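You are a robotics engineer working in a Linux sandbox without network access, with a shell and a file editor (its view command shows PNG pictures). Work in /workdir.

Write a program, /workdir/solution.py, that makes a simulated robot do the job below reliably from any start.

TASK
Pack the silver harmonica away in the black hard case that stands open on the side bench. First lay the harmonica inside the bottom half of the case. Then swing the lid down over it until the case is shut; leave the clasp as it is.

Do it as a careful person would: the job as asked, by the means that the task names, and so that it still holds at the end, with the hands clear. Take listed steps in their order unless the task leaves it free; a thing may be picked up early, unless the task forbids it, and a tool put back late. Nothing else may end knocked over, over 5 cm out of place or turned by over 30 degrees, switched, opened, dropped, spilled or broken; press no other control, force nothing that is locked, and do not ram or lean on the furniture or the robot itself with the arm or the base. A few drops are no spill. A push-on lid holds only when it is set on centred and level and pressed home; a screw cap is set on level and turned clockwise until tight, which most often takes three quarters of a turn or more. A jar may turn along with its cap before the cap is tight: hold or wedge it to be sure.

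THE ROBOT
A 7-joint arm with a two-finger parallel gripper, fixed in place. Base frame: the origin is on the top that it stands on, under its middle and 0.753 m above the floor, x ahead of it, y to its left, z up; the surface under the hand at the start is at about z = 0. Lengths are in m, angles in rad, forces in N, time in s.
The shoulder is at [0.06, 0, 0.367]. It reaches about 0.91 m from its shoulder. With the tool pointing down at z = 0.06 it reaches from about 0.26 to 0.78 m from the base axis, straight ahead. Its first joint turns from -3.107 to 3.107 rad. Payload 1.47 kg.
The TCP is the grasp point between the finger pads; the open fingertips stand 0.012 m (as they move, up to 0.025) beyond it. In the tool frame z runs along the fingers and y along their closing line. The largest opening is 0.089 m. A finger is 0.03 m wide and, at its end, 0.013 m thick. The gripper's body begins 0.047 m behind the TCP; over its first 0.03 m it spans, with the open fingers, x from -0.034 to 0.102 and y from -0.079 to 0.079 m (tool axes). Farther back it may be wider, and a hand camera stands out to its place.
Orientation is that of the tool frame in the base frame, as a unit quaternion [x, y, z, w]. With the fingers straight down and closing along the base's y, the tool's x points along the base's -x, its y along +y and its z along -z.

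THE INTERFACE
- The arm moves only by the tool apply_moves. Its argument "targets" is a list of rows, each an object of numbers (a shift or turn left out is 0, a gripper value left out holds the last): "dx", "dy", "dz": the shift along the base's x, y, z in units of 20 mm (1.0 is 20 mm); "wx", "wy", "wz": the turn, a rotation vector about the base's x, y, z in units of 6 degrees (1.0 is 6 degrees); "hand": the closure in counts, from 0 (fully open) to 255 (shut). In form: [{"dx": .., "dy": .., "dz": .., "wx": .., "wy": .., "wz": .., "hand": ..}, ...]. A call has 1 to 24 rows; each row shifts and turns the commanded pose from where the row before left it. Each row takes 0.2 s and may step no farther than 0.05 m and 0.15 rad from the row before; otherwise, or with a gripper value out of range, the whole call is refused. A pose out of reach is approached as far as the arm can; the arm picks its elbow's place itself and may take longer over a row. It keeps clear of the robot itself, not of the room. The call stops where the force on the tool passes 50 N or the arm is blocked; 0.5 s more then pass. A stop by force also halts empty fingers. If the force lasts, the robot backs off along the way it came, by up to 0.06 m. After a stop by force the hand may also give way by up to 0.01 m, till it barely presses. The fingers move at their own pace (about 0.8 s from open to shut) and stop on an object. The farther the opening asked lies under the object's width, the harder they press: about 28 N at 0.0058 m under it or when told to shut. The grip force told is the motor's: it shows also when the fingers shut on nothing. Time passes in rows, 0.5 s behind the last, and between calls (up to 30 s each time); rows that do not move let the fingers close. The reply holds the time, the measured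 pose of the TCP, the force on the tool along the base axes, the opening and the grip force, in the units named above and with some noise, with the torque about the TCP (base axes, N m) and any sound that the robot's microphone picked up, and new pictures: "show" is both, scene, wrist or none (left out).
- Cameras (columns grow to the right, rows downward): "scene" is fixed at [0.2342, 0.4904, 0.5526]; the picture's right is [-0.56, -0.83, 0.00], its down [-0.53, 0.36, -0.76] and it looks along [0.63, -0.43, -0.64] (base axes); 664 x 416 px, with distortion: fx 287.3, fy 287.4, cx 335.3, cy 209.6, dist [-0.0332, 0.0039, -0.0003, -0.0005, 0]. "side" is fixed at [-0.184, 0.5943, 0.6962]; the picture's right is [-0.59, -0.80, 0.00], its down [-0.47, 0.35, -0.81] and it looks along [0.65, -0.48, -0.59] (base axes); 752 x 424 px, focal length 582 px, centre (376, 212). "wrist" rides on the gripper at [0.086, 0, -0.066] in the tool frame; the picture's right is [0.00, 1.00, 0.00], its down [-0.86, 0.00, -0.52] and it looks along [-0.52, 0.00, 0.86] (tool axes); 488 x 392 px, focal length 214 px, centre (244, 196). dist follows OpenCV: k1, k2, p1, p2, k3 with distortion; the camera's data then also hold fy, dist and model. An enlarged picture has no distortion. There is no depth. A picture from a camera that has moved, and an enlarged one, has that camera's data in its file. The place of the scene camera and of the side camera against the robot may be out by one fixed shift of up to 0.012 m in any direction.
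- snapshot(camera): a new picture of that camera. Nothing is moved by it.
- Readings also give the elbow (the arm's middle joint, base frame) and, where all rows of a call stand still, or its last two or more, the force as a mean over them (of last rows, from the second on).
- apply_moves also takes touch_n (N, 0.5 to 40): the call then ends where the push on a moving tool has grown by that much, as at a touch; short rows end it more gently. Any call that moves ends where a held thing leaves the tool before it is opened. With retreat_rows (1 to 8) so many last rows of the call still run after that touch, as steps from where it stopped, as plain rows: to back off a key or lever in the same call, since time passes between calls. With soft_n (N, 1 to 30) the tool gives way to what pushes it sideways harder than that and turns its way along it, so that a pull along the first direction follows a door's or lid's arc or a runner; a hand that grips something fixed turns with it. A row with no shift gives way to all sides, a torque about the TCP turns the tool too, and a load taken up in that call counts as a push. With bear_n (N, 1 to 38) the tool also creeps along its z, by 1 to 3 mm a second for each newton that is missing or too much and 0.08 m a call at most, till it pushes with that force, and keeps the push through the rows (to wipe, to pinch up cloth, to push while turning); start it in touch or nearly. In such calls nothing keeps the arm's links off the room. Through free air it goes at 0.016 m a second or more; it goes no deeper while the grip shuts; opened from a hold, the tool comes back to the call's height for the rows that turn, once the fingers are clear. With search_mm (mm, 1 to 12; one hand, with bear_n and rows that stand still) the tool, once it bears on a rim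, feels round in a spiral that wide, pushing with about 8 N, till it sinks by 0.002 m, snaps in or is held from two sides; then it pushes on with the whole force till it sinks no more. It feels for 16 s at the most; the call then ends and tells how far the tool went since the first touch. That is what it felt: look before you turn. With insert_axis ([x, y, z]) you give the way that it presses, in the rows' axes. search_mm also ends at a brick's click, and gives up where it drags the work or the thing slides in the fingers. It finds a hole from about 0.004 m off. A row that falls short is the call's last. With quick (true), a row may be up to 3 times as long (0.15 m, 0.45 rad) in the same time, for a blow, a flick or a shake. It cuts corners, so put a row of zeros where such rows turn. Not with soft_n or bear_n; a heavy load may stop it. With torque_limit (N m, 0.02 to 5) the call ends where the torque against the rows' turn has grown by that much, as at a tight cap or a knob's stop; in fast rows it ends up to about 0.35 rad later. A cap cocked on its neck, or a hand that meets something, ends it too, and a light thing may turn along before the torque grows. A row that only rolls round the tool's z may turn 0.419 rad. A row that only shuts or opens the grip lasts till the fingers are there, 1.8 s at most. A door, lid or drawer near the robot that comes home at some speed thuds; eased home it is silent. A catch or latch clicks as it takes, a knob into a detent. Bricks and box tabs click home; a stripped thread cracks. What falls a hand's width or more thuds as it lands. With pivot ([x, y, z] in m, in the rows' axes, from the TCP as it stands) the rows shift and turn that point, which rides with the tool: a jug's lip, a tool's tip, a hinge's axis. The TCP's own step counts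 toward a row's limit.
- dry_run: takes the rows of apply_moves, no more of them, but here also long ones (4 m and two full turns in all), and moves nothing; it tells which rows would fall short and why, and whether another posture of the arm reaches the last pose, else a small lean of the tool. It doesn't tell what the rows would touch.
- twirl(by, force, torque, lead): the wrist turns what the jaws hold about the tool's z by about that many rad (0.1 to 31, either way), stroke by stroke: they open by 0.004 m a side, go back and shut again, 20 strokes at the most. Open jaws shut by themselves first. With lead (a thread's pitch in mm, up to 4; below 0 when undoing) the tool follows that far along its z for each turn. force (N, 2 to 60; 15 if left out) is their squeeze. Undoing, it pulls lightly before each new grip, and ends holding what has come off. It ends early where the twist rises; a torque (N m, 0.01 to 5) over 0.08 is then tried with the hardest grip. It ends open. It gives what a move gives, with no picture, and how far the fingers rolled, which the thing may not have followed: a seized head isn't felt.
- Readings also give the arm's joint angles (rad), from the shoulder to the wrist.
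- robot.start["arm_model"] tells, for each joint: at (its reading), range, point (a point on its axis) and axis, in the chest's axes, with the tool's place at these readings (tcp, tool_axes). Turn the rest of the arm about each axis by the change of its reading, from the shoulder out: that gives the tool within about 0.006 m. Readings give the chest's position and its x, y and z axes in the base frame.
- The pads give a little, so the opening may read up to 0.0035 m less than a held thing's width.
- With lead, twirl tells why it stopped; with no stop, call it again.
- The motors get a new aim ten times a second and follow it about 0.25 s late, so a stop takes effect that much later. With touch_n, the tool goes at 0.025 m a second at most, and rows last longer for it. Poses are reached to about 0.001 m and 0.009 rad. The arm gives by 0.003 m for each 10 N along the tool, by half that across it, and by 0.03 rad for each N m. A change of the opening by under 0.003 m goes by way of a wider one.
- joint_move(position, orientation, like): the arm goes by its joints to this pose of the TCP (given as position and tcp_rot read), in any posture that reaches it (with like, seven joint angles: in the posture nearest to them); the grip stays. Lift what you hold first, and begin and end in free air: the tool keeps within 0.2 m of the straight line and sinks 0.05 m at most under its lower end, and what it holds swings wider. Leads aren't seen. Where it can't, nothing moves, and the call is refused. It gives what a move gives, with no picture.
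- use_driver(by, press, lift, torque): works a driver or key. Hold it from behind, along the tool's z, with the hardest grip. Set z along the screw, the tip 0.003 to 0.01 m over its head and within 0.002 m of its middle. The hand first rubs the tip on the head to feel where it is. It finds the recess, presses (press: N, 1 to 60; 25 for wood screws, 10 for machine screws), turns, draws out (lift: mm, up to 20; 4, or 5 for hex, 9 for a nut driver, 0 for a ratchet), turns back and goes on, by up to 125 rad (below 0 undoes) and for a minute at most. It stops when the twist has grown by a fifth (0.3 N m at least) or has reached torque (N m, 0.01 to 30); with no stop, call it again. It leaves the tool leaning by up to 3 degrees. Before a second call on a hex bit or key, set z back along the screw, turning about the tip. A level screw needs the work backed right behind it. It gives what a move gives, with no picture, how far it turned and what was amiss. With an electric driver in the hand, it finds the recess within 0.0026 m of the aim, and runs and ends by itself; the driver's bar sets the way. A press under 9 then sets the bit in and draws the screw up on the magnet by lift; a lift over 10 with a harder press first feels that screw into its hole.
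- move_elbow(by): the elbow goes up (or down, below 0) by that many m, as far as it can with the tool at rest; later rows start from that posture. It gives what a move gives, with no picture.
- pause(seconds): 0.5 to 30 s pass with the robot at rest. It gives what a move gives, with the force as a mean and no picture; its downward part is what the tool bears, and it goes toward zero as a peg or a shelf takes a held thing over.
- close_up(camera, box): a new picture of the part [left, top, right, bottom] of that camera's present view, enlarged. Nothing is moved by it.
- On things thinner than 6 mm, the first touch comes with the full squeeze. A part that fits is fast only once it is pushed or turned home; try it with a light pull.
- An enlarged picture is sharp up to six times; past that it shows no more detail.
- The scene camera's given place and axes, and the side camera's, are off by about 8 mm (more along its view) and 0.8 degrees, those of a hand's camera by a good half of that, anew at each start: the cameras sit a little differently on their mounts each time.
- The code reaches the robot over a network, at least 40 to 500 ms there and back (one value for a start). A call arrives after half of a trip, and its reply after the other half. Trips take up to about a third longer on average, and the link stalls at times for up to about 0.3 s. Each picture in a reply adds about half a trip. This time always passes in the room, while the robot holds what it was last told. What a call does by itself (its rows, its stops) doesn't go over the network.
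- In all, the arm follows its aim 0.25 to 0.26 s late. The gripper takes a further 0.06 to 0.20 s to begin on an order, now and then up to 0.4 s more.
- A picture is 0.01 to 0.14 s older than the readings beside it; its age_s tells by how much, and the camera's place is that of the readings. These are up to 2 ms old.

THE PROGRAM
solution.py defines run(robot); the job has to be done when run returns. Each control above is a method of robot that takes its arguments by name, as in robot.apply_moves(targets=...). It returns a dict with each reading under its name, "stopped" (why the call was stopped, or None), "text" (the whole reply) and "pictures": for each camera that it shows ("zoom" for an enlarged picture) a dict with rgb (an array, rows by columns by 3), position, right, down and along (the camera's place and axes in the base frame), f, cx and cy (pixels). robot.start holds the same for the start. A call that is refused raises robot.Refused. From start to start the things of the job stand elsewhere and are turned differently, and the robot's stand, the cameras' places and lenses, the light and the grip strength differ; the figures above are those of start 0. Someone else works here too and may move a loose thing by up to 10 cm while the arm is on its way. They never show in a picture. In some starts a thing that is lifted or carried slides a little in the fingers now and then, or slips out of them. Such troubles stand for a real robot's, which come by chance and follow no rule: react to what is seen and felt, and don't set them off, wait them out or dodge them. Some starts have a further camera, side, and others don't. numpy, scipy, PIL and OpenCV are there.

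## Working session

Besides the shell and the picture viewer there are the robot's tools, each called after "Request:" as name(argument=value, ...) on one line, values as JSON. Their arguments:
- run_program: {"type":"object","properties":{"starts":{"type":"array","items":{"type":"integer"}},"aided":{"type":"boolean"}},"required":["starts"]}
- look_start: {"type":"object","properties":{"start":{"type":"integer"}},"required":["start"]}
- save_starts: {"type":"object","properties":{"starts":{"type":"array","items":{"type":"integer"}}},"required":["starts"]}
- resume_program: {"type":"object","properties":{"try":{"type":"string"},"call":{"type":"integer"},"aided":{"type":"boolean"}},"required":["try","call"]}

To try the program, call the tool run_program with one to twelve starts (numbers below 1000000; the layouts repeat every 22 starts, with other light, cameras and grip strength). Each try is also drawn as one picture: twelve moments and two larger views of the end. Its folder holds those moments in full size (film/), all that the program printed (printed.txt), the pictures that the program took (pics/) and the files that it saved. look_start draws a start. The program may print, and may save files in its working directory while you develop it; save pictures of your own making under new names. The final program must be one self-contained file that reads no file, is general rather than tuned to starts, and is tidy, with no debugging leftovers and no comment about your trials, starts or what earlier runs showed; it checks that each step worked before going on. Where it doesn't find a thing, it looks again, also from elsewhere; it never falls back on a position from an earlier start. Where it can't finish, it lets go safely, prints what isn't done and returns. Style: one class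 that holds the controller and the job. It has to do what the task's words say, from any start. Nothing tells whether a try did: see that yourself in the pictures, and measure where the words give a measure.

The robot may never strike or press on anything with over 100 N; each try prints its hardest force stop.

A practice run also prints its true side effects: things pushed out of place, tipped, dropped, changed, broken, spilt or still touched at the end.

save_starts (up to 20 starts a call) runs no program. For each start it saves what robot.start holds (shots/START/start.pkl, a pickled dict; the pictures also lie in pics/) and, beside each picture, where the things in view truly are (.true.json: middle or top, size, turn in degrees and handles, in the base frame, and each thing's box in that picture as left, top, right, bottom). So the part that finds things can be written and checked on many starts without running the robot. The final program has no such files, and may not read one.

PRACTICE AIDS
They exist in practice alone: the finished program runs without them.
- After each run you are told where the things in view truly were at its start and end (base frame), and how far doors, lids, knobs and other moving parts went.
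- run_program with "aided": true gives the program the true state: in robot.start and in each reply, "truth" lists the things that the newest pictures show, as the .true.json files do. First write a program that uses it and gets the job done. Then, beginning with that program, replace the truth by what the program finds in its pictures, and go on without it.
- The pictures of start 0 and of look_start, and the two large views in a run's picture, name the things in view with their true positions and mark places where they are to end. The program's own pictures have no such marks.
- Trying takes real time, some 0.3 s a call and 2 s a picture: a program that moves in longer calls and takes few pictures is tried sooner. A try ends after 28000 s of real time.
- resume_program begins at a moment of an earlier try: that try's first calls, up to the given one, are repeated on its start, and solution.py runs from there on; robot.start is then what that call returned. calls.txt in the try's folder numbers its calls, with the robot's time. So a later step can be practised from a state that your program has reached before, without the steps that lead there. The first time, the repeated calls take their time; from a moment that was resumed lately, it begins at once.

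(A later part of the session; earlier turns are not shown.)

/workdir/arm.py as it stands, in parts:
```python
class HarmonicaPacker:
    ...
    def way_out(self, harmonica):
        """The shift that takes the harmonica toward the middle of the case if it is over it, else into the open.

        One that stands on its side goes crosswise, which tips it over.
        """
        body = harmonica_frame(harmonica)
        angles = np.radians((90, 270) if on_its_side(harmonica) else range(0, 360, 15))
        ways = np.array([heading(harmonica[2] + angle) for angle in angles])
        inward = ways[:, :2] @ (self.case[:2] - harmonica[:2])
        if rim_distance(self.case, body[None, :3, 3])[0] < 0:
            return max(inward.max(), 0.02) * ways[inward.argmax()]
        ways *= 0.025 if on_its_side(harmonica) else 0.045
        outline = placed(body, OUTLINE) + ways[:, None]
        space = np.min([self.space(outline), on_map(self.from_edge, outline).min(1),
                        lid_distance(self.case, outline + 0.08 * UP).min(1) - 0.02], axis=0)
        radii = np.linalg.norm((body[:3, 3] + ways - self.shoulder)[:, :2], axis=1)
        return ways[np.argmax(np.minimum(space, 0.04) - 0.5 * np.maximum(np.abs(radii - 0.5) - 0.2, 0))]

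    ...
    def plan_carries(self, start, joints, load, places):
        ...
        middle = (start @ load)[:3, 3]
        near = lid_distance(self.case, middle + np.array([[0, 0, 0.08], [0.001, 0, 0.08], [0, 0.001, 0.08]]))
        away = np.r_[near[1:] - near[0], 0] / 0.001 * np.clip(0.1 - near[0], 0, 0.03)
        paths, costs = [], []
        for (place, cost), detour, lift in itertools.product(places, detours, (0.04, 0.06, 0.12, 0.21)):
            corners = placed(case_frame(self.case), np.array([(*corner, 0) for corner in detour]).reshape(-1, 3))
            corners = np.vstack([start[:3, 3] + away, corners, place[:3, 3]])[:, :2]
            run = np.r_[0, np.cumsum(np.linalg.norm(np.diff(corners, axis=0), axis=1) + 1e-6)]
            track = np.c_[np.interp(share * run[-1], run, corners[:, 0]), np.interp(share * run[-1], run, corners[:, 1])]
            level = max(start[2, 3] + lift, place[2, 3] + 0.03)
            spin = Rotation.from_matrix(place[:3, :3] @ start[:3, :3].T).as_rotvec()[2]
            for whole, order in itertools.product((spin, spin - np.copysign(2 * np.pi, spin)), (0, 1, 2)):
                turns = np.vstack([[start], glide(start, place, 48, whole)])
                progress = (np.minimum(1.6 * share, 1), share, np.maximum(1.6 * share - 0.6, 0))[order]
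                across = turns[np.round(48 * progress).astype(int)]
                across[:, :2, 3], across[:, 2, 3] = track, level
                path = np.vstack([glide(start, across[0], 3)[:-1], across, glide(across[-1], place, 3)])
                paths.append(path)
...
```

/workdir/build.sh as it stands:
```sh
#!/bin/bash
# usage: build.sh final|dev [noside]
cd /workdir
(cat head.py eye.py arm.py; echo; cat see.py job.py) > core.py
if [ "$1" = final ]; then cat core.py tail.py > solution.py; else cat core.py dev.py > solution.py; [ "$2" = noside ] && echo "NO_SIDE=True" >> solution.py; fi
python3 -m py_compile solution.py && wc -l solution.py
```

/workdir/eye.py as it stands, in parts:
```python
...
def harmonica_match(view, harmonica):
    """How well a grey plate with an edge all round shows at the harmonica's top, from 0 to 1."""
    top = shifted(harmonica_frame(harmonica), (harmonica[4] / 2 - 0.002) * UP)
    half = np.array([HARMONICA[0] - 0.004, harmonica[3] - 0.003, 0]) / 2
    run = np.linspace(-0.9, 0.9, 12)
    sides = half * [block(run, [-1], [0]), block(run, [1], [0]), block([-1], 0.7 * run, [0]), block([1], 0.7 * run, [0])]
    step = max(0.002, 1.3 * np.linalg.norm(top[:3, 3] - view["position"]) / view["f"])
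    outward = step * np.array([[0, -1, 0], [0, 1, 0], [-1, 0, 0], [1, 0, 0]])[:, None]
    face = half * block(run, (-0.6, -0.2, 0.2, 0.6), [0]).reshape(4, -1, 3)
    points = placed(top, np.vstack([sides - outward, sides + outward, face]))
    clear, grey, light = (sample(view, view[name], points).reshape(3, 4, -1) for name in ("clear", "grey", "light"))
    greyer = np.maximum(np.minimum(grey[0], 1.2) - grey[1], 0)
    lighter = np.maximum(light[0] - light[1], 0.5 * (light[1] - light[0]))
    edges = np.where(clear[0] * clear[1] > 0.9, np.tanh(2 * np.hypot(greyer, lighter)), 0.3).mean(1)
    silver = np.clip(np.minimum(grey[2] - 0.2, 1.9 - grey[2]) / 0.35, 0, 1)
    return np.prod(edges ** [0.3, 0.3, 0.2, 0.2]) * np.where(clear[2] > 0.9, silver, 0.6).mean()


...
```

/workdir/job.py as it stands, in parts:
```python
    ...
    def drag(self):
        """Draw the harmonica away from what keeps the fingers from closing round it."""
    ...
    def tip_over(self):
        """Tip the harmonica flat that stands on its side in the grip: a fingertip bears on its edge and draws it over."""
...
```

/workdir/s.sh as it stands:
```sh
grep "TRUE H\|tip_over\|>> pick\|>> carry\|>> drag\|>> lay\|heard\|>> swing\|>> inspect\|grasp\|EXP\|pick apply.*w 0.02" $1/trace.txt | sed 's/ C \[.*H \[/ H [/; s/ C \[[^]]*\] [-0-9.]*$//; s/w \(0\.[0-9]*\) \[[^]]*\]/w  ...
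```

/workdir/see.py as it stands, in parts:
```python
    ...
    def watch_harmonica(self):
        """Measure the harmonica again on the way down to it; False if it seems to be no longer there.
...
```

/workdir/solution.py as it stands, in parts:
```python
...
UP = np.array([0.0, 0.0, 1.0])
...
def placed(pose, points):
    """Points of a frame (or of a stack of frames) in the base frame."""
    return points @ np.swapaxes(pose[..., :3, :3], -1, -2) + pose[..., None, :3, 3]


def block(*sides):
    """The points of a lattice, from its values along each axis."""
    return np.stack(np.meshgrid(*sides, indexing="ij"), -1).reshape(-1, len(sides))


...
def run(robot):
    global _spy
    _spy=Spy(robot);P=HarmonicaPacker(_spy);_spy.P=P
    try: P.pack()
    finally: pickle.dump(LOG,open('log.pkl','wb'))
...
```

```bash
cd /workdir && cat see.py
```

```text
    # ---- Looking ----

    def blockers(self, load=None):
        """The robot and what it holds, as convex clouds of points."""
        joints = self.forward(self.joints[None])[1][0]
        wrist, palm, mount, lens = placed(self.tool, np.array([-0.2 * UP, -0.1 * UP, [0.03, 0, -0.12], [0.1, 0, -0.08]]))
        limbs = [(self.shoulder - 0.26 * UP, self.shoulder, 0.06), (joints[1], joints[3], 0.07),
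                 (joints[3], joints[5], 0.07), (joints[5], wrist, 0.06), (wrist, palm, 0.05), (mount, lens, 0.025),
                 (POST, POST + UP, 0.035)]
        ball = block(*[(-1, -0.4, 0.4, 1)] * 3)
        ball /= np.linalg.norm(ball, axis=1, keepdims=True)
        clouds = [np.vstack(np.linspace(a, b, 8)[:, None] + radius * ball) for a, b, radius in limbs]
        half = self.state["grip_width"] / 2
        hand = [block(np.linspace(-0.055, 0.036, 8), (-0.06, 0.06), (-0.12, -0.044))]
        for side in (-1, 1):
            finger = block((-0.018, 0.018), side * (half + np.array([-0.004, 0.014])), (-0.03, 0.028 - 0.25 * half))
            hand += [finger, np.vstack([finger[::2], block((-0.022, 0.022), (side * 0.02, side * 0.09), [-0.07])])]
        if load is not None:
            hand.append(placed(load, 1.2 * CORNERS))
        plate = PLATE[0] + (PLATE[1] + 0.004) * block(*[(-1, 0, 1)] * 3)
        return clouds + [placed(self.tool, part) for part in hand] + [plate]

    def view_of(self, camera, picture, load=None, bench=None):
        """A picture taken in the arm's present pose, with its camera's place put right and its layers added."""
        shift = self.tool[:3, :3] @ self.shifts[camera] if camera == "wrist" else self.shifts[camera]
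        bench = bench_colour(picture) if bench is None else bench
        return make_view(dict(picture, position=picture["position"] + shift), self.blockers(load), bench, self.case)

    def look(self, camera, load=None):
        return self.view_of(camera, self.robot.snapshot(camera=camera)["pictures"][camera], load)

    def look_closer(self, view, harmonica):
        """An enlarged view from the hand's camera of a place in its present view."""
        pixels = project(view, np.r_[harmonica[:2], 0] + block((-0.08, 0.08), (-0.08, 0.08), [0.02]))
        box = np.clip([pixels.min(0), pixels.max(0)], 0, view["clear"].shape[::-1]).astype(int).ravel().tolist()
        picture = self.robot.close_up(camera="wrist", box=box)["pictures"]["zoom"]
        return self.view_of("wrist", picture, bench=bench_colour(view))

    def go_overhead(self, azimuth, radius):
        """Take the hand's camera high over the bench, looking down; False if the arm does not get there."""
        axes = hand_axes(azimuth, 0.7)
        eye = self.shoulder * [1, 1, 0] + radius * heading(azimuth) + min(0.6, 1.15 - radius) * UP
        pose = frame(axes, eye - axes @ CAMERA)
        return self.travel(pose, self.inverse(pose[None])[0][0])

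    def vantage_points(self, target, distance):
        """Take the hand to one place after another from which its camera sees the target."""
        visited = []
        for pose, posture in self.plan_views(target, distance):
            eye = placed(pose, CAMERA[None])[0]
            if all(np.linalg.norm(eye - other) > 0.1 for other in visited) and self.travel(pose, posture):
                visited.append(eye)
                yield
                if len(visited) == 3:
                    return

    def azimuth(self, point):
        return np.arctan2(point[1] - self.shoulder[1], point[0] - self.shoulder[0])

    def note_bench(self, view, from_above=True):
        """Note where a view shows bare wood or glare on it; seen from above, the wood is the top of the bench."""
        wood = (view["clear"] > 0) & (np.abs(view["grey"]) < 0.45)
        self.bare = self.bare | cells_showing(view, wood | glare(view, wood))
        if from_above:
            aside = np.linalg.norm(CELLS[..., :2] - view["position"][:2], axis=-1)
            self.top = self.top | (cells_showing(view, wood) & (aside < 1.2 * view["position"][2]))

    def map_bench(self):
        """Work out how far each place is from the bench's edge, and from the things that are to be left alone."""
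        patches = ndimage.label(ndimage.binary_opening(self.top, iterations=2))[0]
        wood = patches == np.argmax(np.bincount(patches.ravel(), minlength=2)[1:]) + 1
        tray = rim_distance(self.case, CELLS)
        local = placed(np.linalg.inv(harmonica_frame(self.harmonica)), CELLS)[..., :2]
        body = box_distance(local, 0.0, np.array(HARMONICA[:2]) / 2)
        bench = np.zeros(wood.shape, np.uint8)
        borne = (tray < -0.02) | (body < 0) | (np.linalg.norm(CELLS, axis=-1) < 0.05)
        paint(bench, np.argwhere(wood | borne)[:, ::-1], 1)
        job = np.min([body, tray, lid_distance(self.case, CELLS + 0.08 * UP)], axis=0) < 0.015
        clutter = ndimage.binary_opening((bench > 0) & ~self.bare & ~job, iterations=2)
        clutter = ndimage.binary_propagation(clutter & (body > 0.04), mask=clutter)
        clutter |= box_distance(placed(np.linalg.inv(case_frame(self.case)), CELLS), *CLASP) < 0
        self.from_edge, self.from_clutter = depth_within(bench > 0), depth_within(~clutter)

    def find_case(self):
        """Find the case, measure it from close by, and set the cameras' places right."""
        views = {camera: self.view_of(camera, picture) for camera, picture in self.robot.start["pictures"].items()}
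        case, score = search_case(list(views.values()), np.zeros(2), 0.8, np.pi / 2)
        for azimuth in (0.0, 0.9, -0.9, 1.8, -1.8):
            if score < 0.35 and self.go_overhead(azimuth, 0.3):
                views = {camera: self.look(camera) for camera in self.shifts}
                case, score = search_case(list(views.values()), np.zeros(2), 0.8, np.pi / 2)
        if score < 0.35:
            raise RuntimeError("the case was not found")
        self.case = case
        self.set_opening(MAX_OPENING)
        pictures = [views["wrist"]]
        if self.go_overhead(self.azimuth(case), 0.5):
            pictures.append(self.look("wrist"))
            self.note_bench(pictures[-1])
        for _ in self.vantage_points(np.r_[case[:2], 0.03], 0.4):
            picture = self.robot.snapshot(camera="wrist")["pictures"]["wrist"]
            self.shifts["wrist"] = lens_shift(pictures + [picture], self.tool)
            view = self.view_of("wrist", picture)
            if self.follow_case([view], lid_step=0.1):
                break
        else:
            raise RuntimeError("the case was not found")
        self.note_bench(view)
        for camera in set(self.shifts) - {"wrist"}:
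            view = self.look(camera)
            self.shifts[camera] = camera_shift(view, self.case)
            self.note_bench(dict(view, position=view["position"] + self.shifts[camera]), from_above=False)
        return pictures[-1]

    def follow_case(self, views, lid_step=0.0):
        """Fit the case to new views, searching round its place if it has been moved; False if they do not show it."""
        steps = (0.006, 0.006, 0.06, lid_step)
        case, score = fit_case(views, self.case, steps)
        if case_agreement(views, case) < 0.75:
            other = fit_case(views, search_case(views, self.case[:2], 0.14, self.case[3])[0], steps)
            case = other[0] if other[1] > score + 0.05 else case
        if case_agreement(views, case) < 0.5:
            return False
        self.case = case
        return True

    def case_has_moved(self, load=None):
        """Look with all cameras whether the case is still where it was; if not, take its new place."""
        before = self.case
        self.follow_case([self.look(camera, load) for camera in self.shifts])
        if np.linalg.norm(self.case[:2] - before[:2]) < 0.012 and abs(wrap(self.case[2] - before[2])) < 0.15:
            self.case = before
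        return self.case is not before

    def rate(self, view, bar):
        """Fit a harmonica at a bar, and give it with its score over the score needed at that place.

        Its covers mirror the room and may look dark; less proof is needed where nothing else can be taken for it.
        """
        flat = np.r_[bar[:3], HARMONICA[1:], resting_level(self.case, bar)]
        handled = self.harmonica is not None
        fits = [fit_harmonica(view, flat)] + ([fit_rails(view, flat)] if handled else [])
        bar, score = max(fits, key=lambda fit: fit[1] - 0.15 * on_its_side(fit[0]))
        spot = np.r_[bar[:2], 0][None]
        if rim_distance(self.case, spot)[0] < 0:
            return bar, score - 0.45
        was_bare = min(on_map(self.from_clutter, spot)[0], on_map(self.from_edge, spot)[0]) > 0.01
        return bar, score - (0.62 if handled and was_bare else 0.75)

    def sight_harmonica(self, view, middle, reach, least=-0.15):
        """The bars round the middle that may be the harmonica, best first."""
        fits = sorted((self.rate(view, bar) for bar in silver_bars(view, middle, reach)), key=lambda fit: -fit[1])
        return [bar for bar, margin in fits if margin > least]

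    def inspect(self, place):
        """Look for the harmonica round a place, from up to three sides; True if it is found."""
        by_case = np.linalg.norm(place - self.case[:2]) < 0.12
        for _ in self.vantage_points(np.r_[place, 0.02], 0.4 if by_case else 0.3):
            view = self.look("wrist")
            self.note_bench(view)
            if by_case:
                self.follow_case([view], lid_step=0.1)
            for bar in self.sight_harmonica(view, place, 0.22)[:2]:
                harmonica, margin = self.rate(self.look_closer(view, bar), bar)
                if margin > 0:
                    self.harmonica = harmonica
                    self.map_bench()
                    return True
        return False

    def find_harmonica(self, overview=None):
        """Find the harmonica: round the place where it should be, else from high above, from several places."""
        bars = [self.harmonica] if overview is None else self.sight_harmonica(overview, overview["position"], 0.7, 0.09)
        if bars and self.inspect(bars[0][:2]):
            return
        for swing, radius in ((0.0, 0.65), (0.3, 0.5), (-0.3, 0.5), (0.0, 0.35), (0.3, 0.7), (-0.2, 0.7)):
            if self.go_overhead(self.azimuth(self.case) + swing, radius):
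                view = self.look("wrist")
                self.note_bench(view)
                for bar in self.sight_harmonica(view, view["position"], 0.7)[:3]:
                    if self.rate(self.look_closer(view, bar), bar)[1] > 0 and self.inspect(bar[:2]):
                        return
        raise RuntimeError("the harmonica was not found")

    def watch_harmonica(self):
        """Measure the harmonica again on the way down to it; False if it seems to be no longer there.

        A poor view does not count where the last one was poor too and the harmonica proved to be still there.
        """
        harmonica, margin = self.rate(self.look("wrist"), self.harmonica)
        if margin > 0 and np.linalg.norm(harmonica[:2] - self.harmonica[:2]) < 0.015:
            self.harmonica = harmonica
        elif np.linalg.norm(self.missed_at - self.harmonica[:2]) > 0.012:
            self.missed_at = self.harmonica[:2].copy()
            return False
        return True
```

```bash
cd /workdir && cat job.py tail.py
```

```text
    # ---- The job ----

    def holding(self):
        return 0.015 < self.state["grip_width"] < 0.036 and self.state["finger_force"] > 5

    def drag(self):
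        """Draw the harmonica away from what keeps the fingers from closing round it."""
        for path, posture in self.plan_drags(self.harmonica):
            if self.travel(path[0], posture) and self.can_follow(path[1:]):
                break
        else:
            raise RuntimeError("the harmonica is out of reach")
        self.set_opening(0.0)
        touch, way = path[-2], path[-1][:3, 3] - path[-2][:3, 3]
        if (self.move([shifted(touch, 0.03 * UP)])
                and not self.move([shifted(touch, -0.014 * UP)], stride=0.003, touch_n=4)):
            pressed = shifted(self.tool, -0.002 * UP)
            self.move([pressed, shifted(pressed, way)], stride=0.005)
        self.move([shifted(self.tool, 0.03 * UP)], stride=0.015)

    def pick(self):
        """Grip the harmonica and give its frame in the tool's; None where it has to be looked for again."""
        for choice, top, posture in self.plan_grasps(self.harmonica):
            flip, _, offset, skew = choice
            grasp = self.grasp_pose(self.harmonica, *choice)
            load = self.load_pose(self.harmonica, grasp, flip, offset, skew)
            joints = self.trace([glide(top, grasp, 8)], posture, 0.0)[3][0]
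            places = self.plan_places(load, self.harmonica[4])[:8]
            if (next(self.plan_carries(grasp, joints, load, places), None) is not None
                    and self.travel(top, posture) and self.can_follow([grasp])):
                break
        else:
            return self.drag()
        self.set_opening(self.grasp_opening(self.harmonica, skew))
        for height in (0.13, 0.04):
            if not (self.move([shifted(grasp, height * UP)]) and self.watch_harmonica()):
                return None
            grasp = self.grasp_pose(self.harmonica, *choice)
        self.move([shifted(grasp, 0.03 * UP)])
        if not self.move([grasp], stride=0.005, touch_n=5):
            if self.tool[2, 3] > grasp[2, 3] + 0.006:
                self.move([shifted(self.tool, 0.03 * UP)])
                return self.drag() if self.watch_harmonica() else None
            self.move([shifted(self.tool, 0.002 * UP)])
        self.set_opening(0.0)
        return self.load_pose(self.harmonica, self.tool, flip, offset, skew) if self.holding() else None

    def tip_over(self):
        """Tip the harmonica flat that stands on its side in the grip: a fingertip bears on its edge and draws it over."""
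        way = self.tool[:3, 1] * np.sign(self.tool[:3, 1] @ self.way_out(self.harmonica))
        self.set_opening(0.045)
        above = shifted(self.tool, 0.032 * UP)
        edge = shifted(above, -0.0165 * way)
        if self.move([above, edge], stride=0.01) and not self.move([shifted(edge, -0.018 * UP)], 0.002, touch_n=3):
            pivot = shifted(self.tool, 0.004 * way - HARMONICA[1] * UP)
            self.move([shifted(pivot, 0.0255 * (np.sin(angle) * way + np.cos(angle) * UP))
                       for angle in np.radians(range(-9, 64, 6))])
        self.harmonica[:2] += 0.02 * way[:2]

    def carry(self, load):
        """Take the harmonica to just over the case and give the pose to lay it down in; None if that fails."""
        for _ in range(3):
            places = self.plan_places(load, self.harmonica[4])[:8]
            carries = self.plan_carries(self.tool, self.joints, load, places)
            path = next((path for path in carries if self.can_follow(path)), None)
            if path is None:
                return None
            for part in (path[:11], path[11:-3]):
                arrived = self.move(part, stride=0.02)
                self.harmonica[:2] = (self.tool @ load)[:2, 3]
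                if not self.holding():
                    return None
                if self.case_has_moved(load) or not arrived:
                    break
            else:
                return path[-1]
        return None

    def lay_down(self, place):
        """Lower the harmonica till it touches; False if it fell on the way, or rests higher than the case's floor."""
        if self.move([shifted(place, 0.02 * UP)], stride=0.01, touch_n=4):
            self.move([shifted(place, -0.006 * UP)], stride=0.002, touch_n=3)
        return self.holding() and self.tool[2, 3] < place[2, 3] + 0.008

    def let_go(self):
        """Open the fingers and lift them clear."""
        self.set_opening(max(0.045, self.state["grip_width"]))
        self.move([shifted(self.tool, 0.05 * UP)], stride=0.015)

    def set_down(self):
        """Lower what the fingers hold till it rests on something."""
        if self.holding():
            self.move([shifted(self.tool, (0.02 - self.tool[2, 3]) * UP)], stride=0.005, touch_n=3)

    def transfer(self):
        """Make one attempt to take the harmonica into the case; True if the hand laid it down there."""
        load = self.pick()
        if load is not None and self.state["grip_width"] < 0.023 and self.tippings < 3:
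            self.tippings += 1
            load = self.tip_over()
        place = None if load is None else self.carry(load)
        laid = place is not None and self.lay_down(place)
        if not laid:
            self.set_down()
        self.let_go()
        return laid

    def stow_harmonica(self, overview):
        """Lay the harmonica flat in the case, and see that it lies there; one that fell in is laid down again."""
        self.find_harmonica(overview)
        for _ in range(24):
            laid = self.transfer()
            self.find_harmonica()
            if laid and room_in_case(self.case, harmonica_frame(self.harmonica)) > 0.001:
                return
        raise RuntimeError("the harmonica could not be laid in the case")

    def swing_lid(self):
        """Push the lid down from behind and ease it home; True if the fingertips then bore on a shut lid."""
        self.set_opening(0.0)
        for path, posture in self.plan_swings():
            if self.travel(path[0], posture) and self.can_follow(path[1:]):
                break
        else:
            raise RuntimeError("the back of the lid is out of reach")
        if self.case_has_moved() or not self.move(path[1:4], stride=0.005, touch_n=4) or self.case_has_moved():
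            return False
        if self.move(path[4:-1], stride=0.01):
            self.move(path[-1:], stride=0.0008, touch_n=4)
        height = placed(self.tool, FINGERTIP * UP[None])[0, 2] - 0.013 * np.linalg.norm(self.tool[:2, 2])
        self.move([shifted(self.tool, 0.04 * UP)], stride=0.015)
        return abs(height - CASE_SHUT) < 0.005

    def measure_lid(self):
        """Look at the case from above and with the fixed cameras, and take the lid's angle."""
        for _ in self.vantage_points(np.r_[self.case[:2], 0.03], 0.4):
            views = [self.look(camera) for camera in self.shifts]
            trials = [np.r_[self.case[:3], angle] for angle in np.radians(range(0, 111, 10))]
            self.case = max(trials, key=lambda trial: sum(case_match(view, trial) for view in views))
            if self.follow_case(views, lid_step=0.1):
                return
        raise RuntimeError("the case is no longer in sight")

    def shut_lid(self):
        """Swing the lid down, and check by touch and by sight that it is shut."""
        for _ in range(4):
            felt_shut = self.swing_lid()
            self.measure_lid()
            if felt_shut and self.case[3] < 0.12:
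                return
        raise RuntimeError("the lid could not be shut")

    def pack(self):
        to_do = "the harmonica is not in the case, and the lid is not shut"
        try:
            self.stow_harmonica(self.find_case())
            to_do = "the lid is not shut"
            self.shut_lid()
            print("The harmonica is in the case, and the lid is shut.")
        except (RuntimeError, self.robot.Refused) as trouble:
            print(f"Not done: {to_do} ({trouble}).")
            if self.holding():
                self.set_down()
                self.let_go()
        self.rise(0.27)


def run(robot):
    HarmonicaPacker(robot).pack()
```

```bash
cd /workdir && sed -n 160,216p eye.py; sed -n 1,135p arm.py
```

```text
    outward = step * np.array([[0, -1, 0], [0, 1, 0], [-1, 0, 0], [1, 0, 0]])[:, None]
    face = half * block(run, (-0.6, -0.2, 0.2, 0.6), [0]).reshape(4, -1, 3)
    points = placed(top, np.vstack([sides - outward, sides + outward, face]))
    clear, grey, light = (sample(view, view[name], points).reshape(3, 4, -1) for name in ("clear", "grey", "light"))
    greyer = np.maximum(np.minimum(grey[0], 1.2) - grey[1], 0)
    lighter = np.maximum(light[0] - light[1], 0.5 * (light[1] - light[0]))
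    edges = np.where(clear[0] * clear[1] > 0.9, np.tanh(2 * np.hypot(greyer, lighter)), 0.3).mean(1)
    silver = np.clip(np.minimum(grey[2] - 0.2, 1.9 - grey[2]) / 0.35, 0, 1)
    return np.prod(edges ** [0.3, 0.3, 0.2, 0.2]) * np.where(clear[2] > 0.9, silver, 0.6).mean()


def fit_harmonica(view, harmonica):
    return polish(lambda trial: harmonica_match(view, trial), harmonica, (0.004, 0.004, 0.07, 0, 0, 0))


def rails_match(view, harmonica):
    """How well the covers show as two bright grey rails, as they do when it stands on its side, from 0 to 1."""
    top = shifted(harmonica_frame(harmonica), (harmonica[4] / 2 - 0.002) * UP)
    lanes = block(np.linspace(-0.058, 0.058, 30), (-0.013, -0.0072, 0, 0.0072, 0.013), [0]).reshape(30, 5, 3)
    grey, light = (sample(view, view[name], placed(top, lanes)) for name in ("grey", "light"))
    lighter = np.maximum(light[:, 1::2] - np.maximum(light[:, :-1:2], light[:, 2::2]), 0)
    rails = np.clip(grey[:, 1::2] / 0.6, 0, 1) * np.tanh(4 * lighter)
    return rails[3:-3].mean(0).min() * (1 - rails[[0, 1, -2, -1]].mean())


def fit_rails(view, harmonica):
    x, y, yaw, width, height, level = harmonica
    trials = [np.array([x - aside * np.sin(yaw), y + aside * np.cos(yaw), yaw + twist, height, width, level])
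              for aside, twist in block(np.linspace(-0.01, 0.01, 11), np.linspace(-0.12, 0.12, 7))]
    start = max(trials, key=lambda trial: rails_match(view, trial))
    return polish(lambda trial: rails_match(view, trial), start, (0.004, 0.004, 0.03, 0, 0, 0))


def silver_bars(view, middle, reach):
    """The bright grey bars of the harmonica's size that a view shows within reach of the middle."""
    cell = 0.003
    run = np.arange(-reach, reach, cell)
    table = block(middle[0] + run, middle[1] + run, [HARMONICA[2]]).reshape(len(run), -1, 3)
    silver = view["clear"] * np.clip(view["grey"] / 0.8, 0, 1) * np.clip((view["light"] + 0.7) / 1.8, 0, 1.2)
    silver = sample(view, silver, table)
    near = block(*[cell * np.arange(-22, 23)] * 2, [0]).reshape(45, 45, 3)
    yaws = np.radians(range(0, 180, 10))
    answers = []
    for yaw in yaws:
        along, across = near @ heading(yaw), near @ heading(yaw + np.pi / 2)
        beyond = np.abs(along) - HARMONICA[0] / 2, np.abs(across) - HARMONICA[1] / 2
        parts = [np.maximum(*beyond) < -0.002]
        parts += [(beyond[0] < 0) & (np.abs(side * across - HARMONICA[1] / 2 - 0.008) < 0.005) for side in (-1, 1)]
        parts += [(beyond[1] < 0) & (np.abs(side * along - HARMONICA[0] / 2 - 0.008) < 0.005) for side in (-1, 1)]
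        inner, *outer = (cv2.filter2D(silver, -1, part / part.sum()) for part in parts)
        answers.append((inner - (np.mean(outer, axis=0) + np.max(outer, axis=0)) / 2) * (inner > 0.42))
    best = np.max(answers, axis=0) * (np.linalg.norm(table, axis=-1) < REACH)
    peaks = np.argwhere((best == ndimage.maximum_filter(best, 13)) & (best > 0.08))
    return [np.array([*table[peak][:2], yaws[np.argmax([answer[peak] for answer in answers])], *HARMONICA[1:], 0.0])
            for peak in sorted(map(tuple, peaks), key=lambda peak: -best[peak])[:14]]



class HarmonicaPacker:
    """The arm's controller and the job that it does."""

    def __init__(self, robot):
        self.robot = robot
        self.state = robot.start
        self.model = {key: np.array(value) for key, value in robot.start["arm_model"].items()}
        self.chest = np.array(robot.start["chest position"])
        self.shoulder = self.chest + self.model["point"][0]
        self.shifts = {camera: np.zeros(3) for camera in robot.start["pictures"]}
        self.case = None
        self.harmonica = None
        self.missed_at = np.full(2, np.inf)
        self.tippings = 0
        self.bare = self.top = np.zeros(CELLS.shape[:2], bool)
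        self.from_edge = self.from_clutter = np.ones(self.bare.shape)

    # ---- The arm's model ----

    def forward(self, joints):
        """Tool poses, joint points and joint axes for a stack of joint angles."""
        axes = np.tile(np.eye(3), (len(joints), 1, 1))
        shift = np.zeros((len(joints), 3))
        points, directions = [], []
        for index, change in enumerate((joints - self.model["at"]).T):
            point = axes @ self.model["point"][index] + shift
            direction = axes @ self.model["axis"][index]
            step = turn(direction * change[:, None])
            axes, shift = step @ axes, np.einsum("nij,nj->ni", step, shift - point) + point
            points.append(point + self.chest)
            directions.append(direction)
        tool = np.tile(np.eye(4), (len(joints), 1, 1))
        tool[:, :3, :3] = axes @ self.model["tool_axes"].T
        tool[:, :3, 3] = axes @ self.model["tcp"] + shift + self.chest
        return tool, np.stack(points, 1), np.stack(directions, 1)

    def inverse(self, poses, seeds=None, rounds=40):
        """Elbow-up joint angles for a stack of poses, and whether each is reached with room to spare."""
        low, high = self.model["range"].T + [[0.08], [-0.08]]
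        low[3] = 0.47
        if seeds is None:
            out = poses[:, :3, 3] - self.shoulder
            joints = np.tile([0.0, 0.3, 0.0, 1.7, 0.0, 1.1, 0.0], (len(poses), 1))
            joints[:, 0] = np.arctan2(out[:, 1], out[:, 0])
            joints[:, 6] = wrap(joints[:, 0] - np.arctan2(poses[:, 1, 0], poses[:, 0, 0]))
        else:
            joints = seeds.copy()
        for count in range(rounds + 1):
            tool, points, directions = self.forward(joints)
            twist = Rotation.from_matrix(poses[:, :3, :3] @ np.swapaxes(tool[:, :3, :3], 1, 2)).as_rotvec()
            error = np.hstack([poses[:, :3, 3] - tool[:, :3, 3], 0.3 * twist])
            if count == rounds:
                break
            rates = np.concatenate([np.cross(directions, tool[:, None, :3, 3] - points), 0.3 * directions], 2)
            pull = -0.3 * joints * [0, 0, 1, 0, 0.1, 0, 0] * (count < rounds - 2)
            need = error - np.einsum("njk,nj->nk", rates, pull)
            normal = np.swapaxes(rates, 1, 2) @ rates + 1e-4 * np.eye(6)
            step = pull + (rates @ np.linalg.solve(normal, need[..., None]))[..., 0]
            joints += step / np.maximum(1, np.abs(step).max(1, keepdims=True) / 0.4)
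            joints[:, :6] = np.clip(joints[:, :6], low[:6], high[:6])
        if seeds is None:
            joints[:, 6] = wrap(joints[:, 6])
        return joints, (np.linalg.norm(error, axis=1) < 0.002) & (np.abs(joints[:, 6]) < high[6])

    def balls(self, joints, opening, load=None):
        """The arm, the hand, the fingers and a load (given in the tool frame) as balls: centres and radii."""
        tool, points, _ = self.forward(joints)
        fingers = [(0, side * (opening / 2 + 0.004), z, 0.015) for side in (-1, 1) for z in (-0.03, -0.01, 0.012)]
        hand = np.vstack([HAND_BALLS, fingers])
        if load is not None:
            along = placed(load, np.outer(np.linspace(-0.04, 0.04, 4), [1, 0, 0]))
            hand = np.vstack([hand, np.c_[along, np.full(4, 0.018)]])
        share = np.linspace(0, 1, 6)[:, None]
        links = [points[:, None, a] + share * (points[:, None, b] - points[:, None, a]) for a, b in ((1, 3), (3, 5))]
        return np.concatenate(links + [placed(tool, hand[:, :3])], 1), np.r_[np.full(12, 0.065), hand[:, 3]]

    def clearance(self, joints, opening, load=None, lid=True):
        """The least gap between the robot and the lid, its own plate and column, and what lies on the bench."""
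        centres, radii = self.balls(joints, opening, load)
        gaps = box_distance(centres, *PLATE) - radii
        column = np.r_[self.shoulder[:2], 0.25]
        gaps[:, 12:] = np.minimum(gaps, box_distance(centres, column, [0.0, 0.0, 0.15]) - radii - 0.075)[:, 12:]
        body = 12 + len(HAND_BALLS)
        gaps[:, :body] = np.minimum(gaps, centres[..., 2] - radii - CASE_RIM)[:, :body]
        if lid and self.case is not None:
            gaps = np.minimum(gaps, lid_distance(self.case, centres) - radii)
        return gaps.min(1)

    def crowding(self, tools, opening, load=None):
        """A cost for the hand, the fingertips or the load coming near the case's wall or the things on the bench."""
        balls = [HAND_BALLS] + [block((-0.011, 0.011), (-opening / 2 - radius, opening / 2 + radius), [z], [radius])
                                for z, radius in ((0.02, 0.004), (0.005, 0.006), (-0.01, 0.007))]
        if load is not None:
            balls.append(np.c_[placed(load, CORNERS), np.zeros(len(CORNERS))])
        balls = np.vstack(balls)
        centres = placed(tools, balls[:, :3])
        gaps = np.maximum(on_map(self.from_clutter, centres) - 0.003, centres[..., 2] - CLUTTER)
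        if self.case is not None:
            wall = np.abs(rim_distance(self.case, centres) + 0.002) - 0.004
            gaps = np.minimum(gaps, np.maximum(wall, centres[..., 2] - CASE_RIM))
        return 200 * np.maximum(0.005 - (gaps - balls[:, 3]).min(1), 0)

    def trace(self, paths, seeds, opening, load=None, lid=True):
        """Follow a stack of paths in the model.

        Gives the least gap on each (-1 if out of reach), how awkward it is, and the first and last joint angles.
        """
        paths = np.asarray(paths)
        if seeds is not None:
            seeds = np.broadcast_to(seeds, (len(paths), 7))
        joints, reached = self.inverse(paths[:, 0], seeds)
        first = joints.copy()
        gaps = np.where(reached, self.clearance(joints, opening, load, lid), -1.0)
        strain = self.strain(joints)
        crowding = self.crowding(paths.reshape(-1, 4, 4), opening, load).reshape(len(paths), -1).max(1)
        for index in range(1, paths.shape[1]):
            alive = np.flatnonzero(gaps > 0)
            if len(alive):
                joints[alive], reached = self.inverse(paths[alive, index], joints[alive], rounds=7)
                here = self.clearance(joints[alive], opening, load, lid)
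                gaps[alive] = np.minimum(gaps[alive], np.where(reached, here, -1.0))
                strain = np.maximum(strain, self.strain(joints))
        return gaps, strain + crowding, first, joints

    @staticmethod
    def strain(joints):
        """A cost for postures with the elbow aside, the arm folded or stretched, or the wrist wound up."""
        _, back, aside, bend, twist, _, roll = joints.T
        return (2 * np.abs(aside) + 0.3 * np.abs(twist) + 0.05 * np.abs(roll) + 2 * np.maximum(np.abs(roll) - 2.8, 0)
                + 3 * np.maximum(bend - 2.8, 0) + 2 * np.maximum(0.9 - bend, 0) + np.maximum(-0.5 - back, 0))

    @staticmethod
    def tightness(gaps, wanted=0.025):
        return 100 * np.maximum(wanted - gaps, 0)
```

```bash
cd /workdir && ./s.sh runs/023_start118 200 | tail -60; cat dev.py
```

```text
>> inspect True H [0.4517, 0.4445, 0.6798, 0.028, 0.021, 0.0] room -0.1265
   grasp [0.0, -0.349, 0.0, 0.0] crowd 0.00
25 pick apply t49 [0.4574, 0.4507, 0.0311] F [0.0, -0.2, 0.3] w 0.0278
>> pick pose H [0.4529, 0.4463, 0.6935, 0.028, 0.021, 0.0]
>> carry pose H [0.3529, 0.2852, 0.6935, 0.028, 0.021, 0.0]
>> lay_down True H [0.3529, 0.2852, 0.6935, 0.028, 0.021, 0.0]
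>> inspect True H [0.3562, 0.2842, 2.546, 0.028, 0.021, 0.0065] room 0.0140
>> swing_lid True H [0.3562, 0.2842, 2.546, 0.028, 0.021, 0.0065]
import pickle,time
_f=open('trace.txt','w',buffering=1)
def tp(*a): print(*a,file=_f)
LOG=[]
class Spy:
    def __init__(s,r):
        s.r=r;s.start=r.start;s.Refused=r.Refused;s.n=0;s.tag='start';s.last=r.start;s.P=None
        if NO_SIDE and int(r.start['position'][0]*1e4+.5)%2: tp('NOSIDE');s.start=dict(r.start,pictures={k:v for k,v in r.start['pictures'].items() if k!='side'})
        s.note('start',r.start,{})
    def note(s,name,st,k):
        if 'position' in st: s.last=st
        if name=='snapshot':
            T={t['name']:t for t in st.get('truth') or []}
            if 'harmonica' in T: tp('   TRUE H',T['harmonica']['centre'],T['harmonica']['yaw'],T['harmonica']['tilt'],*(['C',T['hard case']['centre'],T['hard case']['yaw']] if 'hard case' in T else []))
        if st.get('pictures'):
            P=s.P
            LOG.append(dict(tag=s.tag,n=s.n,call=name,pictures={c:{} for c in st['pictures']},state={a:s.last[a] for a in('position','tcp_rot','joint angles','grip_width')},
               case=None if P is None or P.case is None else P.case.copy(),harm=None if P is None or P.harmonica is None else P.harmonica.copy(),shifts=None if P is None else dict(P.shifts)))
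        if name in('close_up','snapshot'): tp(s.n,'  pic',name,k.get('camera'));return
        if name=='dry_run':
            if 'fall short:' in st['text']: tp(s.n,'  dry',st['text'][:150])
            return
        extra=[l[:70] for l in st['text'].split('\n') if l.startswith(('heard','stopped','out of'))]
        tp(s.n,s.tag,name[:5],'t%.0f'%st['clock'],st['position'],'F',st['contact_force'],'w',st['grip_width'],np.round(st['joint angles'],1).tolist(),*extra)
    def __getattr__(s,name):
        def f(**k):
            s.n+=1
            try: st=getattr(s.r,name)(**k)
            except s.Refused as e: tp(s.n,name,'REFUSED',e);raise
            s.note(name,st,k);return st
        return f
def _show(v):
    if isinstance(v,np.ndarray): return 'pose' if v.ndim==2 else str(v.round(4).tolist())
    if isinstance(v,dict): return 'view'
    if isinstance(v,(list,tuple)): return '('+', '.join(_show(a) for a in v[:3])+')'
    if isinstance(v,(float,np.floating)): return '%.3f'%v
    return str(v)
def _wrap(name):
    g=getattr(HarmonicaPacker,name)
    def f(s,*a,**k):
        old=s.robot.tag;s.robot.tag=name
        try: r=g(s,*a,**k)
        finally: s.robot.tag=old
        tp('>>',name,_show(r),'C',_show(s.case),'H',_show(s.harmonica),*(['room %.4f'%room_in_case(s.case,harmonica_frame(s.harmonica))] if name=='inspect' and r else []))
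        if name in('find_case','carry'): LOG.append(dict(tag='map',pictures={},bare=np.packbits(s.bare),edge=s.from_edge.astype(np.float16),clutter=s.from_clutter.astype(np.float16)));tp('>> shifts',{c:_show(v) for c,v in s.shifts.items()})
        return r
    setattr(HarmonicaPacker,name,f)
for _n in 'find_case follow_case case_has_moved sight_harmonica inspect watch_harmonica pick carry lay_down swing_lid measure_lid drag tip_over'.split():
    if hasattr(HarmonicaPacker,_n): _wrap(_n)
_pc=HarmonicaPacker.plan_carries
def _pc2(s,start,joints,load,places):
    for p in _pc(s,start,joints,load,places):
        if s.robot.tag=='carry': LOG.append(dict(tag='path',pictures={},track=(p@load)[:,:3,3]))
        yield p
HarmonicaPacker.plan_carries=_pc2
_fh=fit_harmonica
def fit_harmonica(v,h,*a,**k):
    r=_fh(v,h,*a,**k)
    if r[1]>.6 or _spy.tag!='sight_harmonica': tp('   fit',_spy.tag,_show(r))
    return r
_fr=fit_rails
def fit_rails(v,h):
    r=_fr(v,h)
    if r[1]>.4: tp('   rails',_spy.tag,_show(r))
    return r
_pg=HarmonicaPacker.plan_grasps
def _pg2(s,h):
    for c,top,q in _pg(s,h):
        tp('   grasp',np.round(c,3).tolist(),'crowd %.2f'%s.crowding(s.grasp_pose(h,*c)[None],s.grasp_opening(h,c[3]))[0]);yield c,top,q
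HarmonicaPacker.plan_grasps=_pg2
_ca=case_agreement
def case_agreement(v,c):
    r=_ca(v,c);tp('   agree %.2f'%r,_show(c));return r
def run(robot):
    global _spy
    _spy=Spy(robot);P=HarmonicaPacker(_spy);_spy.P=P
    try: P.pack()
    finally: pickle.dump(LOG,open('log.pkl','wb'))
NO_SIDE=False
```

```bash
cd /workdir && ls runs/023_start118 runs/023_start118/film runs/023_start118/pics | head -90; tail -32 runs/023_start118/trace.txt | cut -c1-230; cat runs/023_start118/printed.txt
```

```text
runs/023_start118:
calls.txt
film
film.png
log.pkl
pics
printed.txt
solution.py
trace.txt

runs/023_start118/film:
00_0s.png
01_12s.png
02_21s.png
03_41s.png
04_55s.png
05_65s.png
06_76s.png
07_89s.png
08_96s.png
09_103s.png
10_117s.png
11_119s.png

runs/023_start118/pics:
000_scene.json
000_scene.png
000_side.json
000_side.png
000_wrist.json
000_wrist.png
005_wrist.json
005_wrist.png
009_wrist.json
009_wrist.png
010_side.json
010_side.png
011_scene.json
011_scene.png
015_wrist.json
015_wrist.png
016_zoom.json
016_zoom.png
025_wrist.json
025_wrist.png
027_wrist.json
027_wrist.png
035_scene.json
035_scene.png
036_wrist.json
036_wrist.png
037_side.json
037_side.png
039_scene.json
039_scene.png
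040_wrist.json
040_wrist.png
041_side.json
041_side.png
051_wrist.json
051_wrist.png
052_zoom.json
052_zoom.png
059_scene.json
059_scene.png
060_wrist.json
060_wrist.png
061_side.json
061_side.png
065_scene.json
065_scene.png
066_wrist.json
066_wrist.png
067_side.json
067_side.png
079_scene.json
079_scene.png
080_wrist.json
080_wrist.png
081_side.json
081_side.png
48   pic snapshot scene
49   pic snapshot wrist
50   pic snapshot side
   agree 0.75 [0.3634, 0.2887, 0.4868, 1.5465]
   agree 0.75 [0.3634, 0.2887, 0.4868, 1.5465]
>> follow_case True C [0.3634, 0.2887, 0.4868, 1.5465] H [0.3562, 0.2842, 2.546, 0.028, 0.021, 0.0065]
>> case_has_moved False C [0.3628, 0.2904, 0.4721, 1.5465] H [0.3562, 0.2842, 2.546, 0.028, 0.021, 0.0065]
51 swing_lid apply t96 [0.485, 0.3533, 0.1735] F [0.7, -0.7, -0.9] w 0.0 [0.7, 0.5, 0.0, 1.9, -0.0, 0.8, 0.2]
52 swing_lid apply t97 [0.4851, 0.3533, 0.1735] F [1.3, -0.3, 0.0] w 0.0 [0.7, 0.5, 0.0, 1.9, -0.0, 0.8, 0.2]
53   pic snapshot scene
54   pic snapshot wrist
55   pic snapshot side
   agree 0.78 [0.3636, 0.2885, 0.4922, 1.5465]
   agree 0.78 [0.3636, 0.2885, 0.4922, 1.5465]
>> follow_case True C [0.3636, 0.2885, 0.4922, 1.5465] H [0.3562, 0.2842, 2.546, 0.028, 0.021, 0.0065]
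>> case_has_moved False C [0.3628, 0.2904, 0.4721, 1.5465] H [0.3562, 0.2842, 2.546, 0.028, 0.021, 0.0065]
56 swing_lid apply t103 [0.3217, 0.2683, 0.1005] F [0.7, -0.1, -0.9] w 0.0 [0.7, 0.2, 0.1, 2.6, -0.0, 0.3, 0.4]
57 swing_lid apply t105 [0.3165, 0.2667, 0.0824] F [-0.3, 0.1, 0.2] w 0.0 [0.7, 0.3, 0.1, 2.6, -0.1, 0.3, 0.4]
58 swing_lid apply t110 [0.3171, 0.2657, 0.0651] F [-0.9, -0.3, 2.4] w 0.0 [0.7, 0.3, 0.0, 2.6, -0.1, 0.2, 0.4]
59 swing_lid apply t111 [0.3172, 0.2657, 0.0651] F [0.6, -1.2, 1.5] w 0.0 [0.7, 0.3, 0.0, 2.6, -0.1, 0.2, 0.4] stopped in row 2: the force on the tool changed by as much as was aske
60 swing_lid apply t113 [0.3167, 0.2656, 0.1048] F [0.5, 1.1, -0.4] w 0.0 [0.7, 0.2, 0.1, 2.6, -0.0, 0.3, 0.4]
>> swing_lid True C [0.3628, 0.2904, 0.4721, 1.5465] H [0.3562, 0.2842, 2.546, 0.028, 0.021, 0.0065]
61 measure_lid apply t116 [0.2664, 0.2143, 0.2698] F [-0.1, 0.8, -0.9] w 0.0 [0.7, -0.5, 0.1, 2.7, 0.1, 1.0, 0.3]
62 measure_lid joint t117 [0.3175, 0.2465, 0.3382] F [0.1, -0.8, 0.1] w 0.0 [0.8, -0.7, 0.0, 2.7, 0.0, 0.8, -0.0]
63 measure_lid apply t118 [0.3168, 0.2471, 0.3389] F [-0.8, 1.0, 0.8] w 0.0 [0.8, -0.7, 0.0, 2.7, 0.0, 0.8, -0.0]
64   pic snapshot scene
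65   pic snapshot wrist
66   pic snapshot side
   agree 0.88 [0.3613, 0.2883, 0.475, -0.0272]
   agree 0.88 [0.3613, 0.2883, 0.475, -0.0272]
>> follow_case True C [0.3613, 0.2883, 0.475, -0.0272] H [0.3562, 0.2842, 2.546, 0.028, 0.021, 0.0065]
>> measure_lid None C [0.3613, 0.2883, 0.475, -0.0272] H [0.3562, 0.2842, 2.546, 0.028, 0.021, 0.0065]
The harmonica is in the case, and the lid is shut.
```

```bash
cd /workdir && ls runs/010_start18; tail -40 runs/010_start18/trace.txt | cut -c1-230
```

```text
calls.txt
film
film.png
log.pkl
pics
printed.txt
solution.py
trace.txt
   TRUE H [0.271, 0.224, 0.017] -125.0 0 C [0.274, 0.223, 0.01] 130.0
77   pic snapshot scene
   TRUE H [0.271, 0.224, 0.017] -125.0 0 C [0.274, 0.223, 0.01] 130.0
78   pic snapshot wrist
   TRUE H [0.271, 0.224, 0.017] -125.0 0 C [0.274, 0.223, 0.01] 130.0
79   pic snapshot side
   agree 0.78 [0.2697, 0.2215, 3.836, 1.6203]
   agree 0.78 [0.2697, 0.2215, 3.836, 1.6203]
>> follow_case True C [0.2697, 0.2215, 3.836, 1.6203] H [0.2704, 0.2243, 0.9888, 0.028, 0.021, 0.0065]
>> case_has_moved False C [0.2688, 0.2216, 3.8397, 1.6203] H [0.2704, 0.2243, 0.9888, 0.028, 0.021, 0.0065]
80 swing_lid apply t139 [0.1446, 0.1504, 0.1693] F [-0.4, 0.6, 0.1] w 0.0001 [1.0, -0.6, 0.0, 3.1, 0.1, 0.9, 0.3]
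81 swing_lid apply t140 [0.1446, 0.1504, 0.1694] F [0.7, -1.1, 0.3] w 0.0001 [1.0, -0.7, 0.0, 3.1, 0.1, 0.9, 0.3]
   TRUE H [0.271, 0.224, 0.017] -125.0 0 C [0.274, 0.223, 0.01] 130.0
82   pic snapshot scene
   TRUE H [0.271, 0.224, 0.017] -125.0 0 C [0.274, 0.223, 0.01] 130.0
83   pic snapshot wrist
   TRUE H [0.271, 0.224, 0.017] -125.0 0 C [0.274, 0.223, 0.01] 130.0
84   pic snapshot side
   agree 0.82 [0.2696, 0.2213, 3.8344, 1.6203]
   agree 0.82 [0.2696, 0.2213, 3.8344, 1.6203]
>> follow_case True C [0.2696, 0.2213, 3.8344, 1.6203] H [0.2704, 0.2243, 0.9888, 0.028, 0.021, 0.0065]
>> case_has_moved False C [0.2688, 0.2216, 3.8397, 1.6203] H [0.2704, 0.2243, 0.9888, 0.028, 0.021, 0.0065]
85 swing_lid apply t146 [0.2914, 0.2741, 0.0996] F [-0.3, 0.0, 0.6] w 0.0001 [0.9, 0.3, -0.0, 2.5, 0.0, 0.6, 0.1]
86 swing_lid apply t147 [0.2956, 0.2777, 0.0816] F [0.3, 1.0, -0.4] w 0.0001 [0.9, 0.3, -0.0, 2.4, 0.0, 0.6, 0.1]
87 swing_lid apply t153 [0.2957, 0.2781, 0.0637] F [-0.8, -0.6, 0.8] w 0.0001 [0.9, 0.4, -0.0, 2.4, 0.0, 0.5, 0.1] stopped in row 24: the force on the tool changed by as much as was ask
88 swing_lid apply t155 [0.2952, 0.2779, 0.1033] F [-0.3, 0.6, 0.0] w 0.0001 [0.9, 0.3, -0.0, 2.4, 0.0, 0.7, 0.1]
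>> swing_lid True C [0.2688, 0.2216, 3.8397, 1.6203] H [0.2704, 0.2243, 0.9888, 0.028, 0.021, 0.0065]
89 measure_lid apply t157 [0.2957, 0.2771, 0.2715] F [0.9, 0.2, 0.1] w 0.0001 [0.9, -0.1, -0.0, 2.3, 0.0, 1.2, 0.2]
90 measure_lid joint t158 [0.3005, 0.2548, 0.3416] F [0.2, -0.6, -1.4] w 0.0001 [0.9, -0.4, -0.0, 2.4, -0.0, 1.2, 0.0]
91 measure_lid apply t160 [0.3002, 0.2555, 0.3418] F [0.8, -0.1, 0.3] w 0.0001 [0.9, -0.4, -0.0, 2.4, -0.0, 1.2, 0.0]
   TRUE H [0.296, 0.207, 0.017] -127.0 0 C [0.274, 0.223, 0.01] 130.0
92   pic snapshot scene
   TRUE H [0.296, 0.207, 0.017] -127.0 0 C [0.274, 0.223, 0.01] 130.0
93   pic snapshot wrist
   TRUE H [0.296, 0.207, 0.017] -127.0 0 C [0.274, 0.223, 0.01] 130.0
94   pic snapshot side
   agree 0.87 [0.2691, 0.2204, 3.8742, -0.0752]
   agree 0.87 [0.2691, 0.2204, 3.8742, -0.0752]
>> follow_case True C [0.2691, 0.2204, 3.8742, -0.0752] H [0.2704, 0.2243, 0.9888, 0.028, 0.021, 0.0065]
>> measure_lid None C [0.2691, 0.2204, 3.8742, -0.0752] H [0.2704, 0.2243, 0.9888, 0.028, 0.021, 0.0065]
```

```bash
cd /workdir && mkdir -p old/v10 && cp head.py eye.py arm.py see.py job.py old/v10/ && awk 'length>120{print FILENAME":"FNR": "length}' head.py eye.py arm.py see.py job.py; ./build.sh final; python3 -m pyflakes solution.py 2>&1 | head; python3 - <<'E'
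import ast,re
src=open('/workdir/solution.py').read()
t=ast.parse(src)
names=[n.name for n in ast.walk(t) if isinstance(n,ast.FunctionDef)]+[x.id for n in t.body if isinstance(n,ast.Assign) for x in n.targets if isinstance(x,ast.Name)]
for n in names:
    c=len(re.findall(r'\b'+n+r'\b',src))
    if c<2: print('unused',n)
for m in re.finditer(r'self\.(\w+) =',src):
    n=m.group(1)
    if len(re.findall(r'self\.'+n+r'\b',src))<2: print('attr',n)
print(re.findall(r'\n\n\n\n.*',src))
E
tail -c 200 head.py | cat -A | tail -5; head -3 arm.py | cat -A; tail -3 eye.py | cat -A | cut -c1-60; tail -4 job.py | cat -A | cut -c1-60
```

```text
eye.py:158: 121
arm.py:336: 121
see.py:6: 121
job.py:49: 122
1126 solution.py
python3.13: No module named pyflakes
unused __init__
['\n\n\n\nclass HarmonicaPacker:']
    """How far each cell of the map lies inside a region; below zero outside it."""$
    return (ndimage.distance_transform_edt(region) - ndimage.distance_transform_edt(~region)) * (MAP[1] - MAP[0])$
$
$
$
class HarmonicaPacker:$
    """The arm's controller and the job that it does."""$
            for peak in sorted(map(tuple, peaks), key=lambda
$
$
                self.let_go()$
        self.rise(0.27)$
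$
$
```

```bash
cd /workdir && python3 - <<'E'
def sub(f,a,b):
    s=open(f).read(); assert s.count(a)==1,(f,a,s.count(a)); open(f,'w').write(s.replace(a,b))
sub('eye.py','''    sides = half * [block(run, [-1], [0]), block(run, [1], [0]), block([-1], 0.7 * run, [0]), block([1], 0.7 * run, [0])]
''','''    sides = half * ([block(run, [side], [0]) for side in (-1, 1)] + [block([end], 0.7 * run, [0]) for end in (-1, 1)])
''')
sub('arm.py','''            track = np.c_[np.interp(share * run[-1], run, corners[:, 0]), np.interp(share * run[-1], run, corners[:, 1])]
''','''            track = np.transpose([np.interp(share * run[-1], run, values) for values in corners.T])
''')
sub('arm.py','''        One that stands on its side goes crosswise, which tips it over.
''','''        For one that stands on its side the shift is crosswise, so that it can be tipped over that way.
''')
sub('see.py','''        wrist, palm, mount, lens = placed(self.tool, np.array([-0.2 * UP, -0.1 * UP, [0.03, 0, -0.12], [0.1, 0, -0.08]]))
''','''        marks = np.array([-0.2 * UP, -0.1 * UP, [0.03, 0, -0.12], [0.1, 0, -0.08]])
        wrist, palm, mount, lens = placed(self.tool, marks)
''')
sub('job.py','''"""Tip the harmonica flat that stands on its side in the grip: a fingertip bears on its edge and draws it over."""''',
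 '''"""Tip the harmonica flat if it stands on its side: a fingertip bears on its edge and draws it over."""''')
sub('job.py','''        else:
            return self.drag()
''','''        else:
            self.drag()
            return None
''')
sub('job.py','''                return self.drag() if self.watch_harmonica() else None
''','''                if self.watch_harmonica():
                    self.drag()
                return None
''')
sub('job.py','''            load = self.tip_over()
''','''            self.tip_over()
            load = None
''')
s=open('arm.py').read(); open('arm.py','w').write(s.lstrip('\n'))
E
./build.sh final; awk 'length>120{print FILENAME":"FNR": "length}' solution.py; grep -n '#' solution.py; grep -n "print(\|open(\|pickle\|truth" solution.py; python3 - <<'E'
import re
src=open('/workdir/solution.py').read()
print(re.findall(r'\n\n\n\n.*',src))
E
cp solution.py old/final_a.py
```

```text
1130 solution.py
11:# The things of the job (m). A case is (x, y, heading of the hinge, lid angle);
12:# a harmonica is (x, y, heading, width, height, level that it rests on).
23:# The robot: its plate (middle, half size), the foot of the post on it, and in the tool frame
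24:# the hand as balls (x, y, z, radius), its camera, and the outline of an open finger as that camera sees it.
40:# The map of the bench: the x (and y) of its cells.
44:# ---- Geometry ----
169:# ---- Pictures ----
402:    # ---- The arm's model ----
524:    # ---- Moving ----
585:    # ---- Planning ----
760:    # ---- Looking ----
958:    # ---- The job ----
1120:            print("The harmonica is in the case, and the lid is shut.")
1122:            print(f"Not done: {to_do} ({trouble}).")
[]
```

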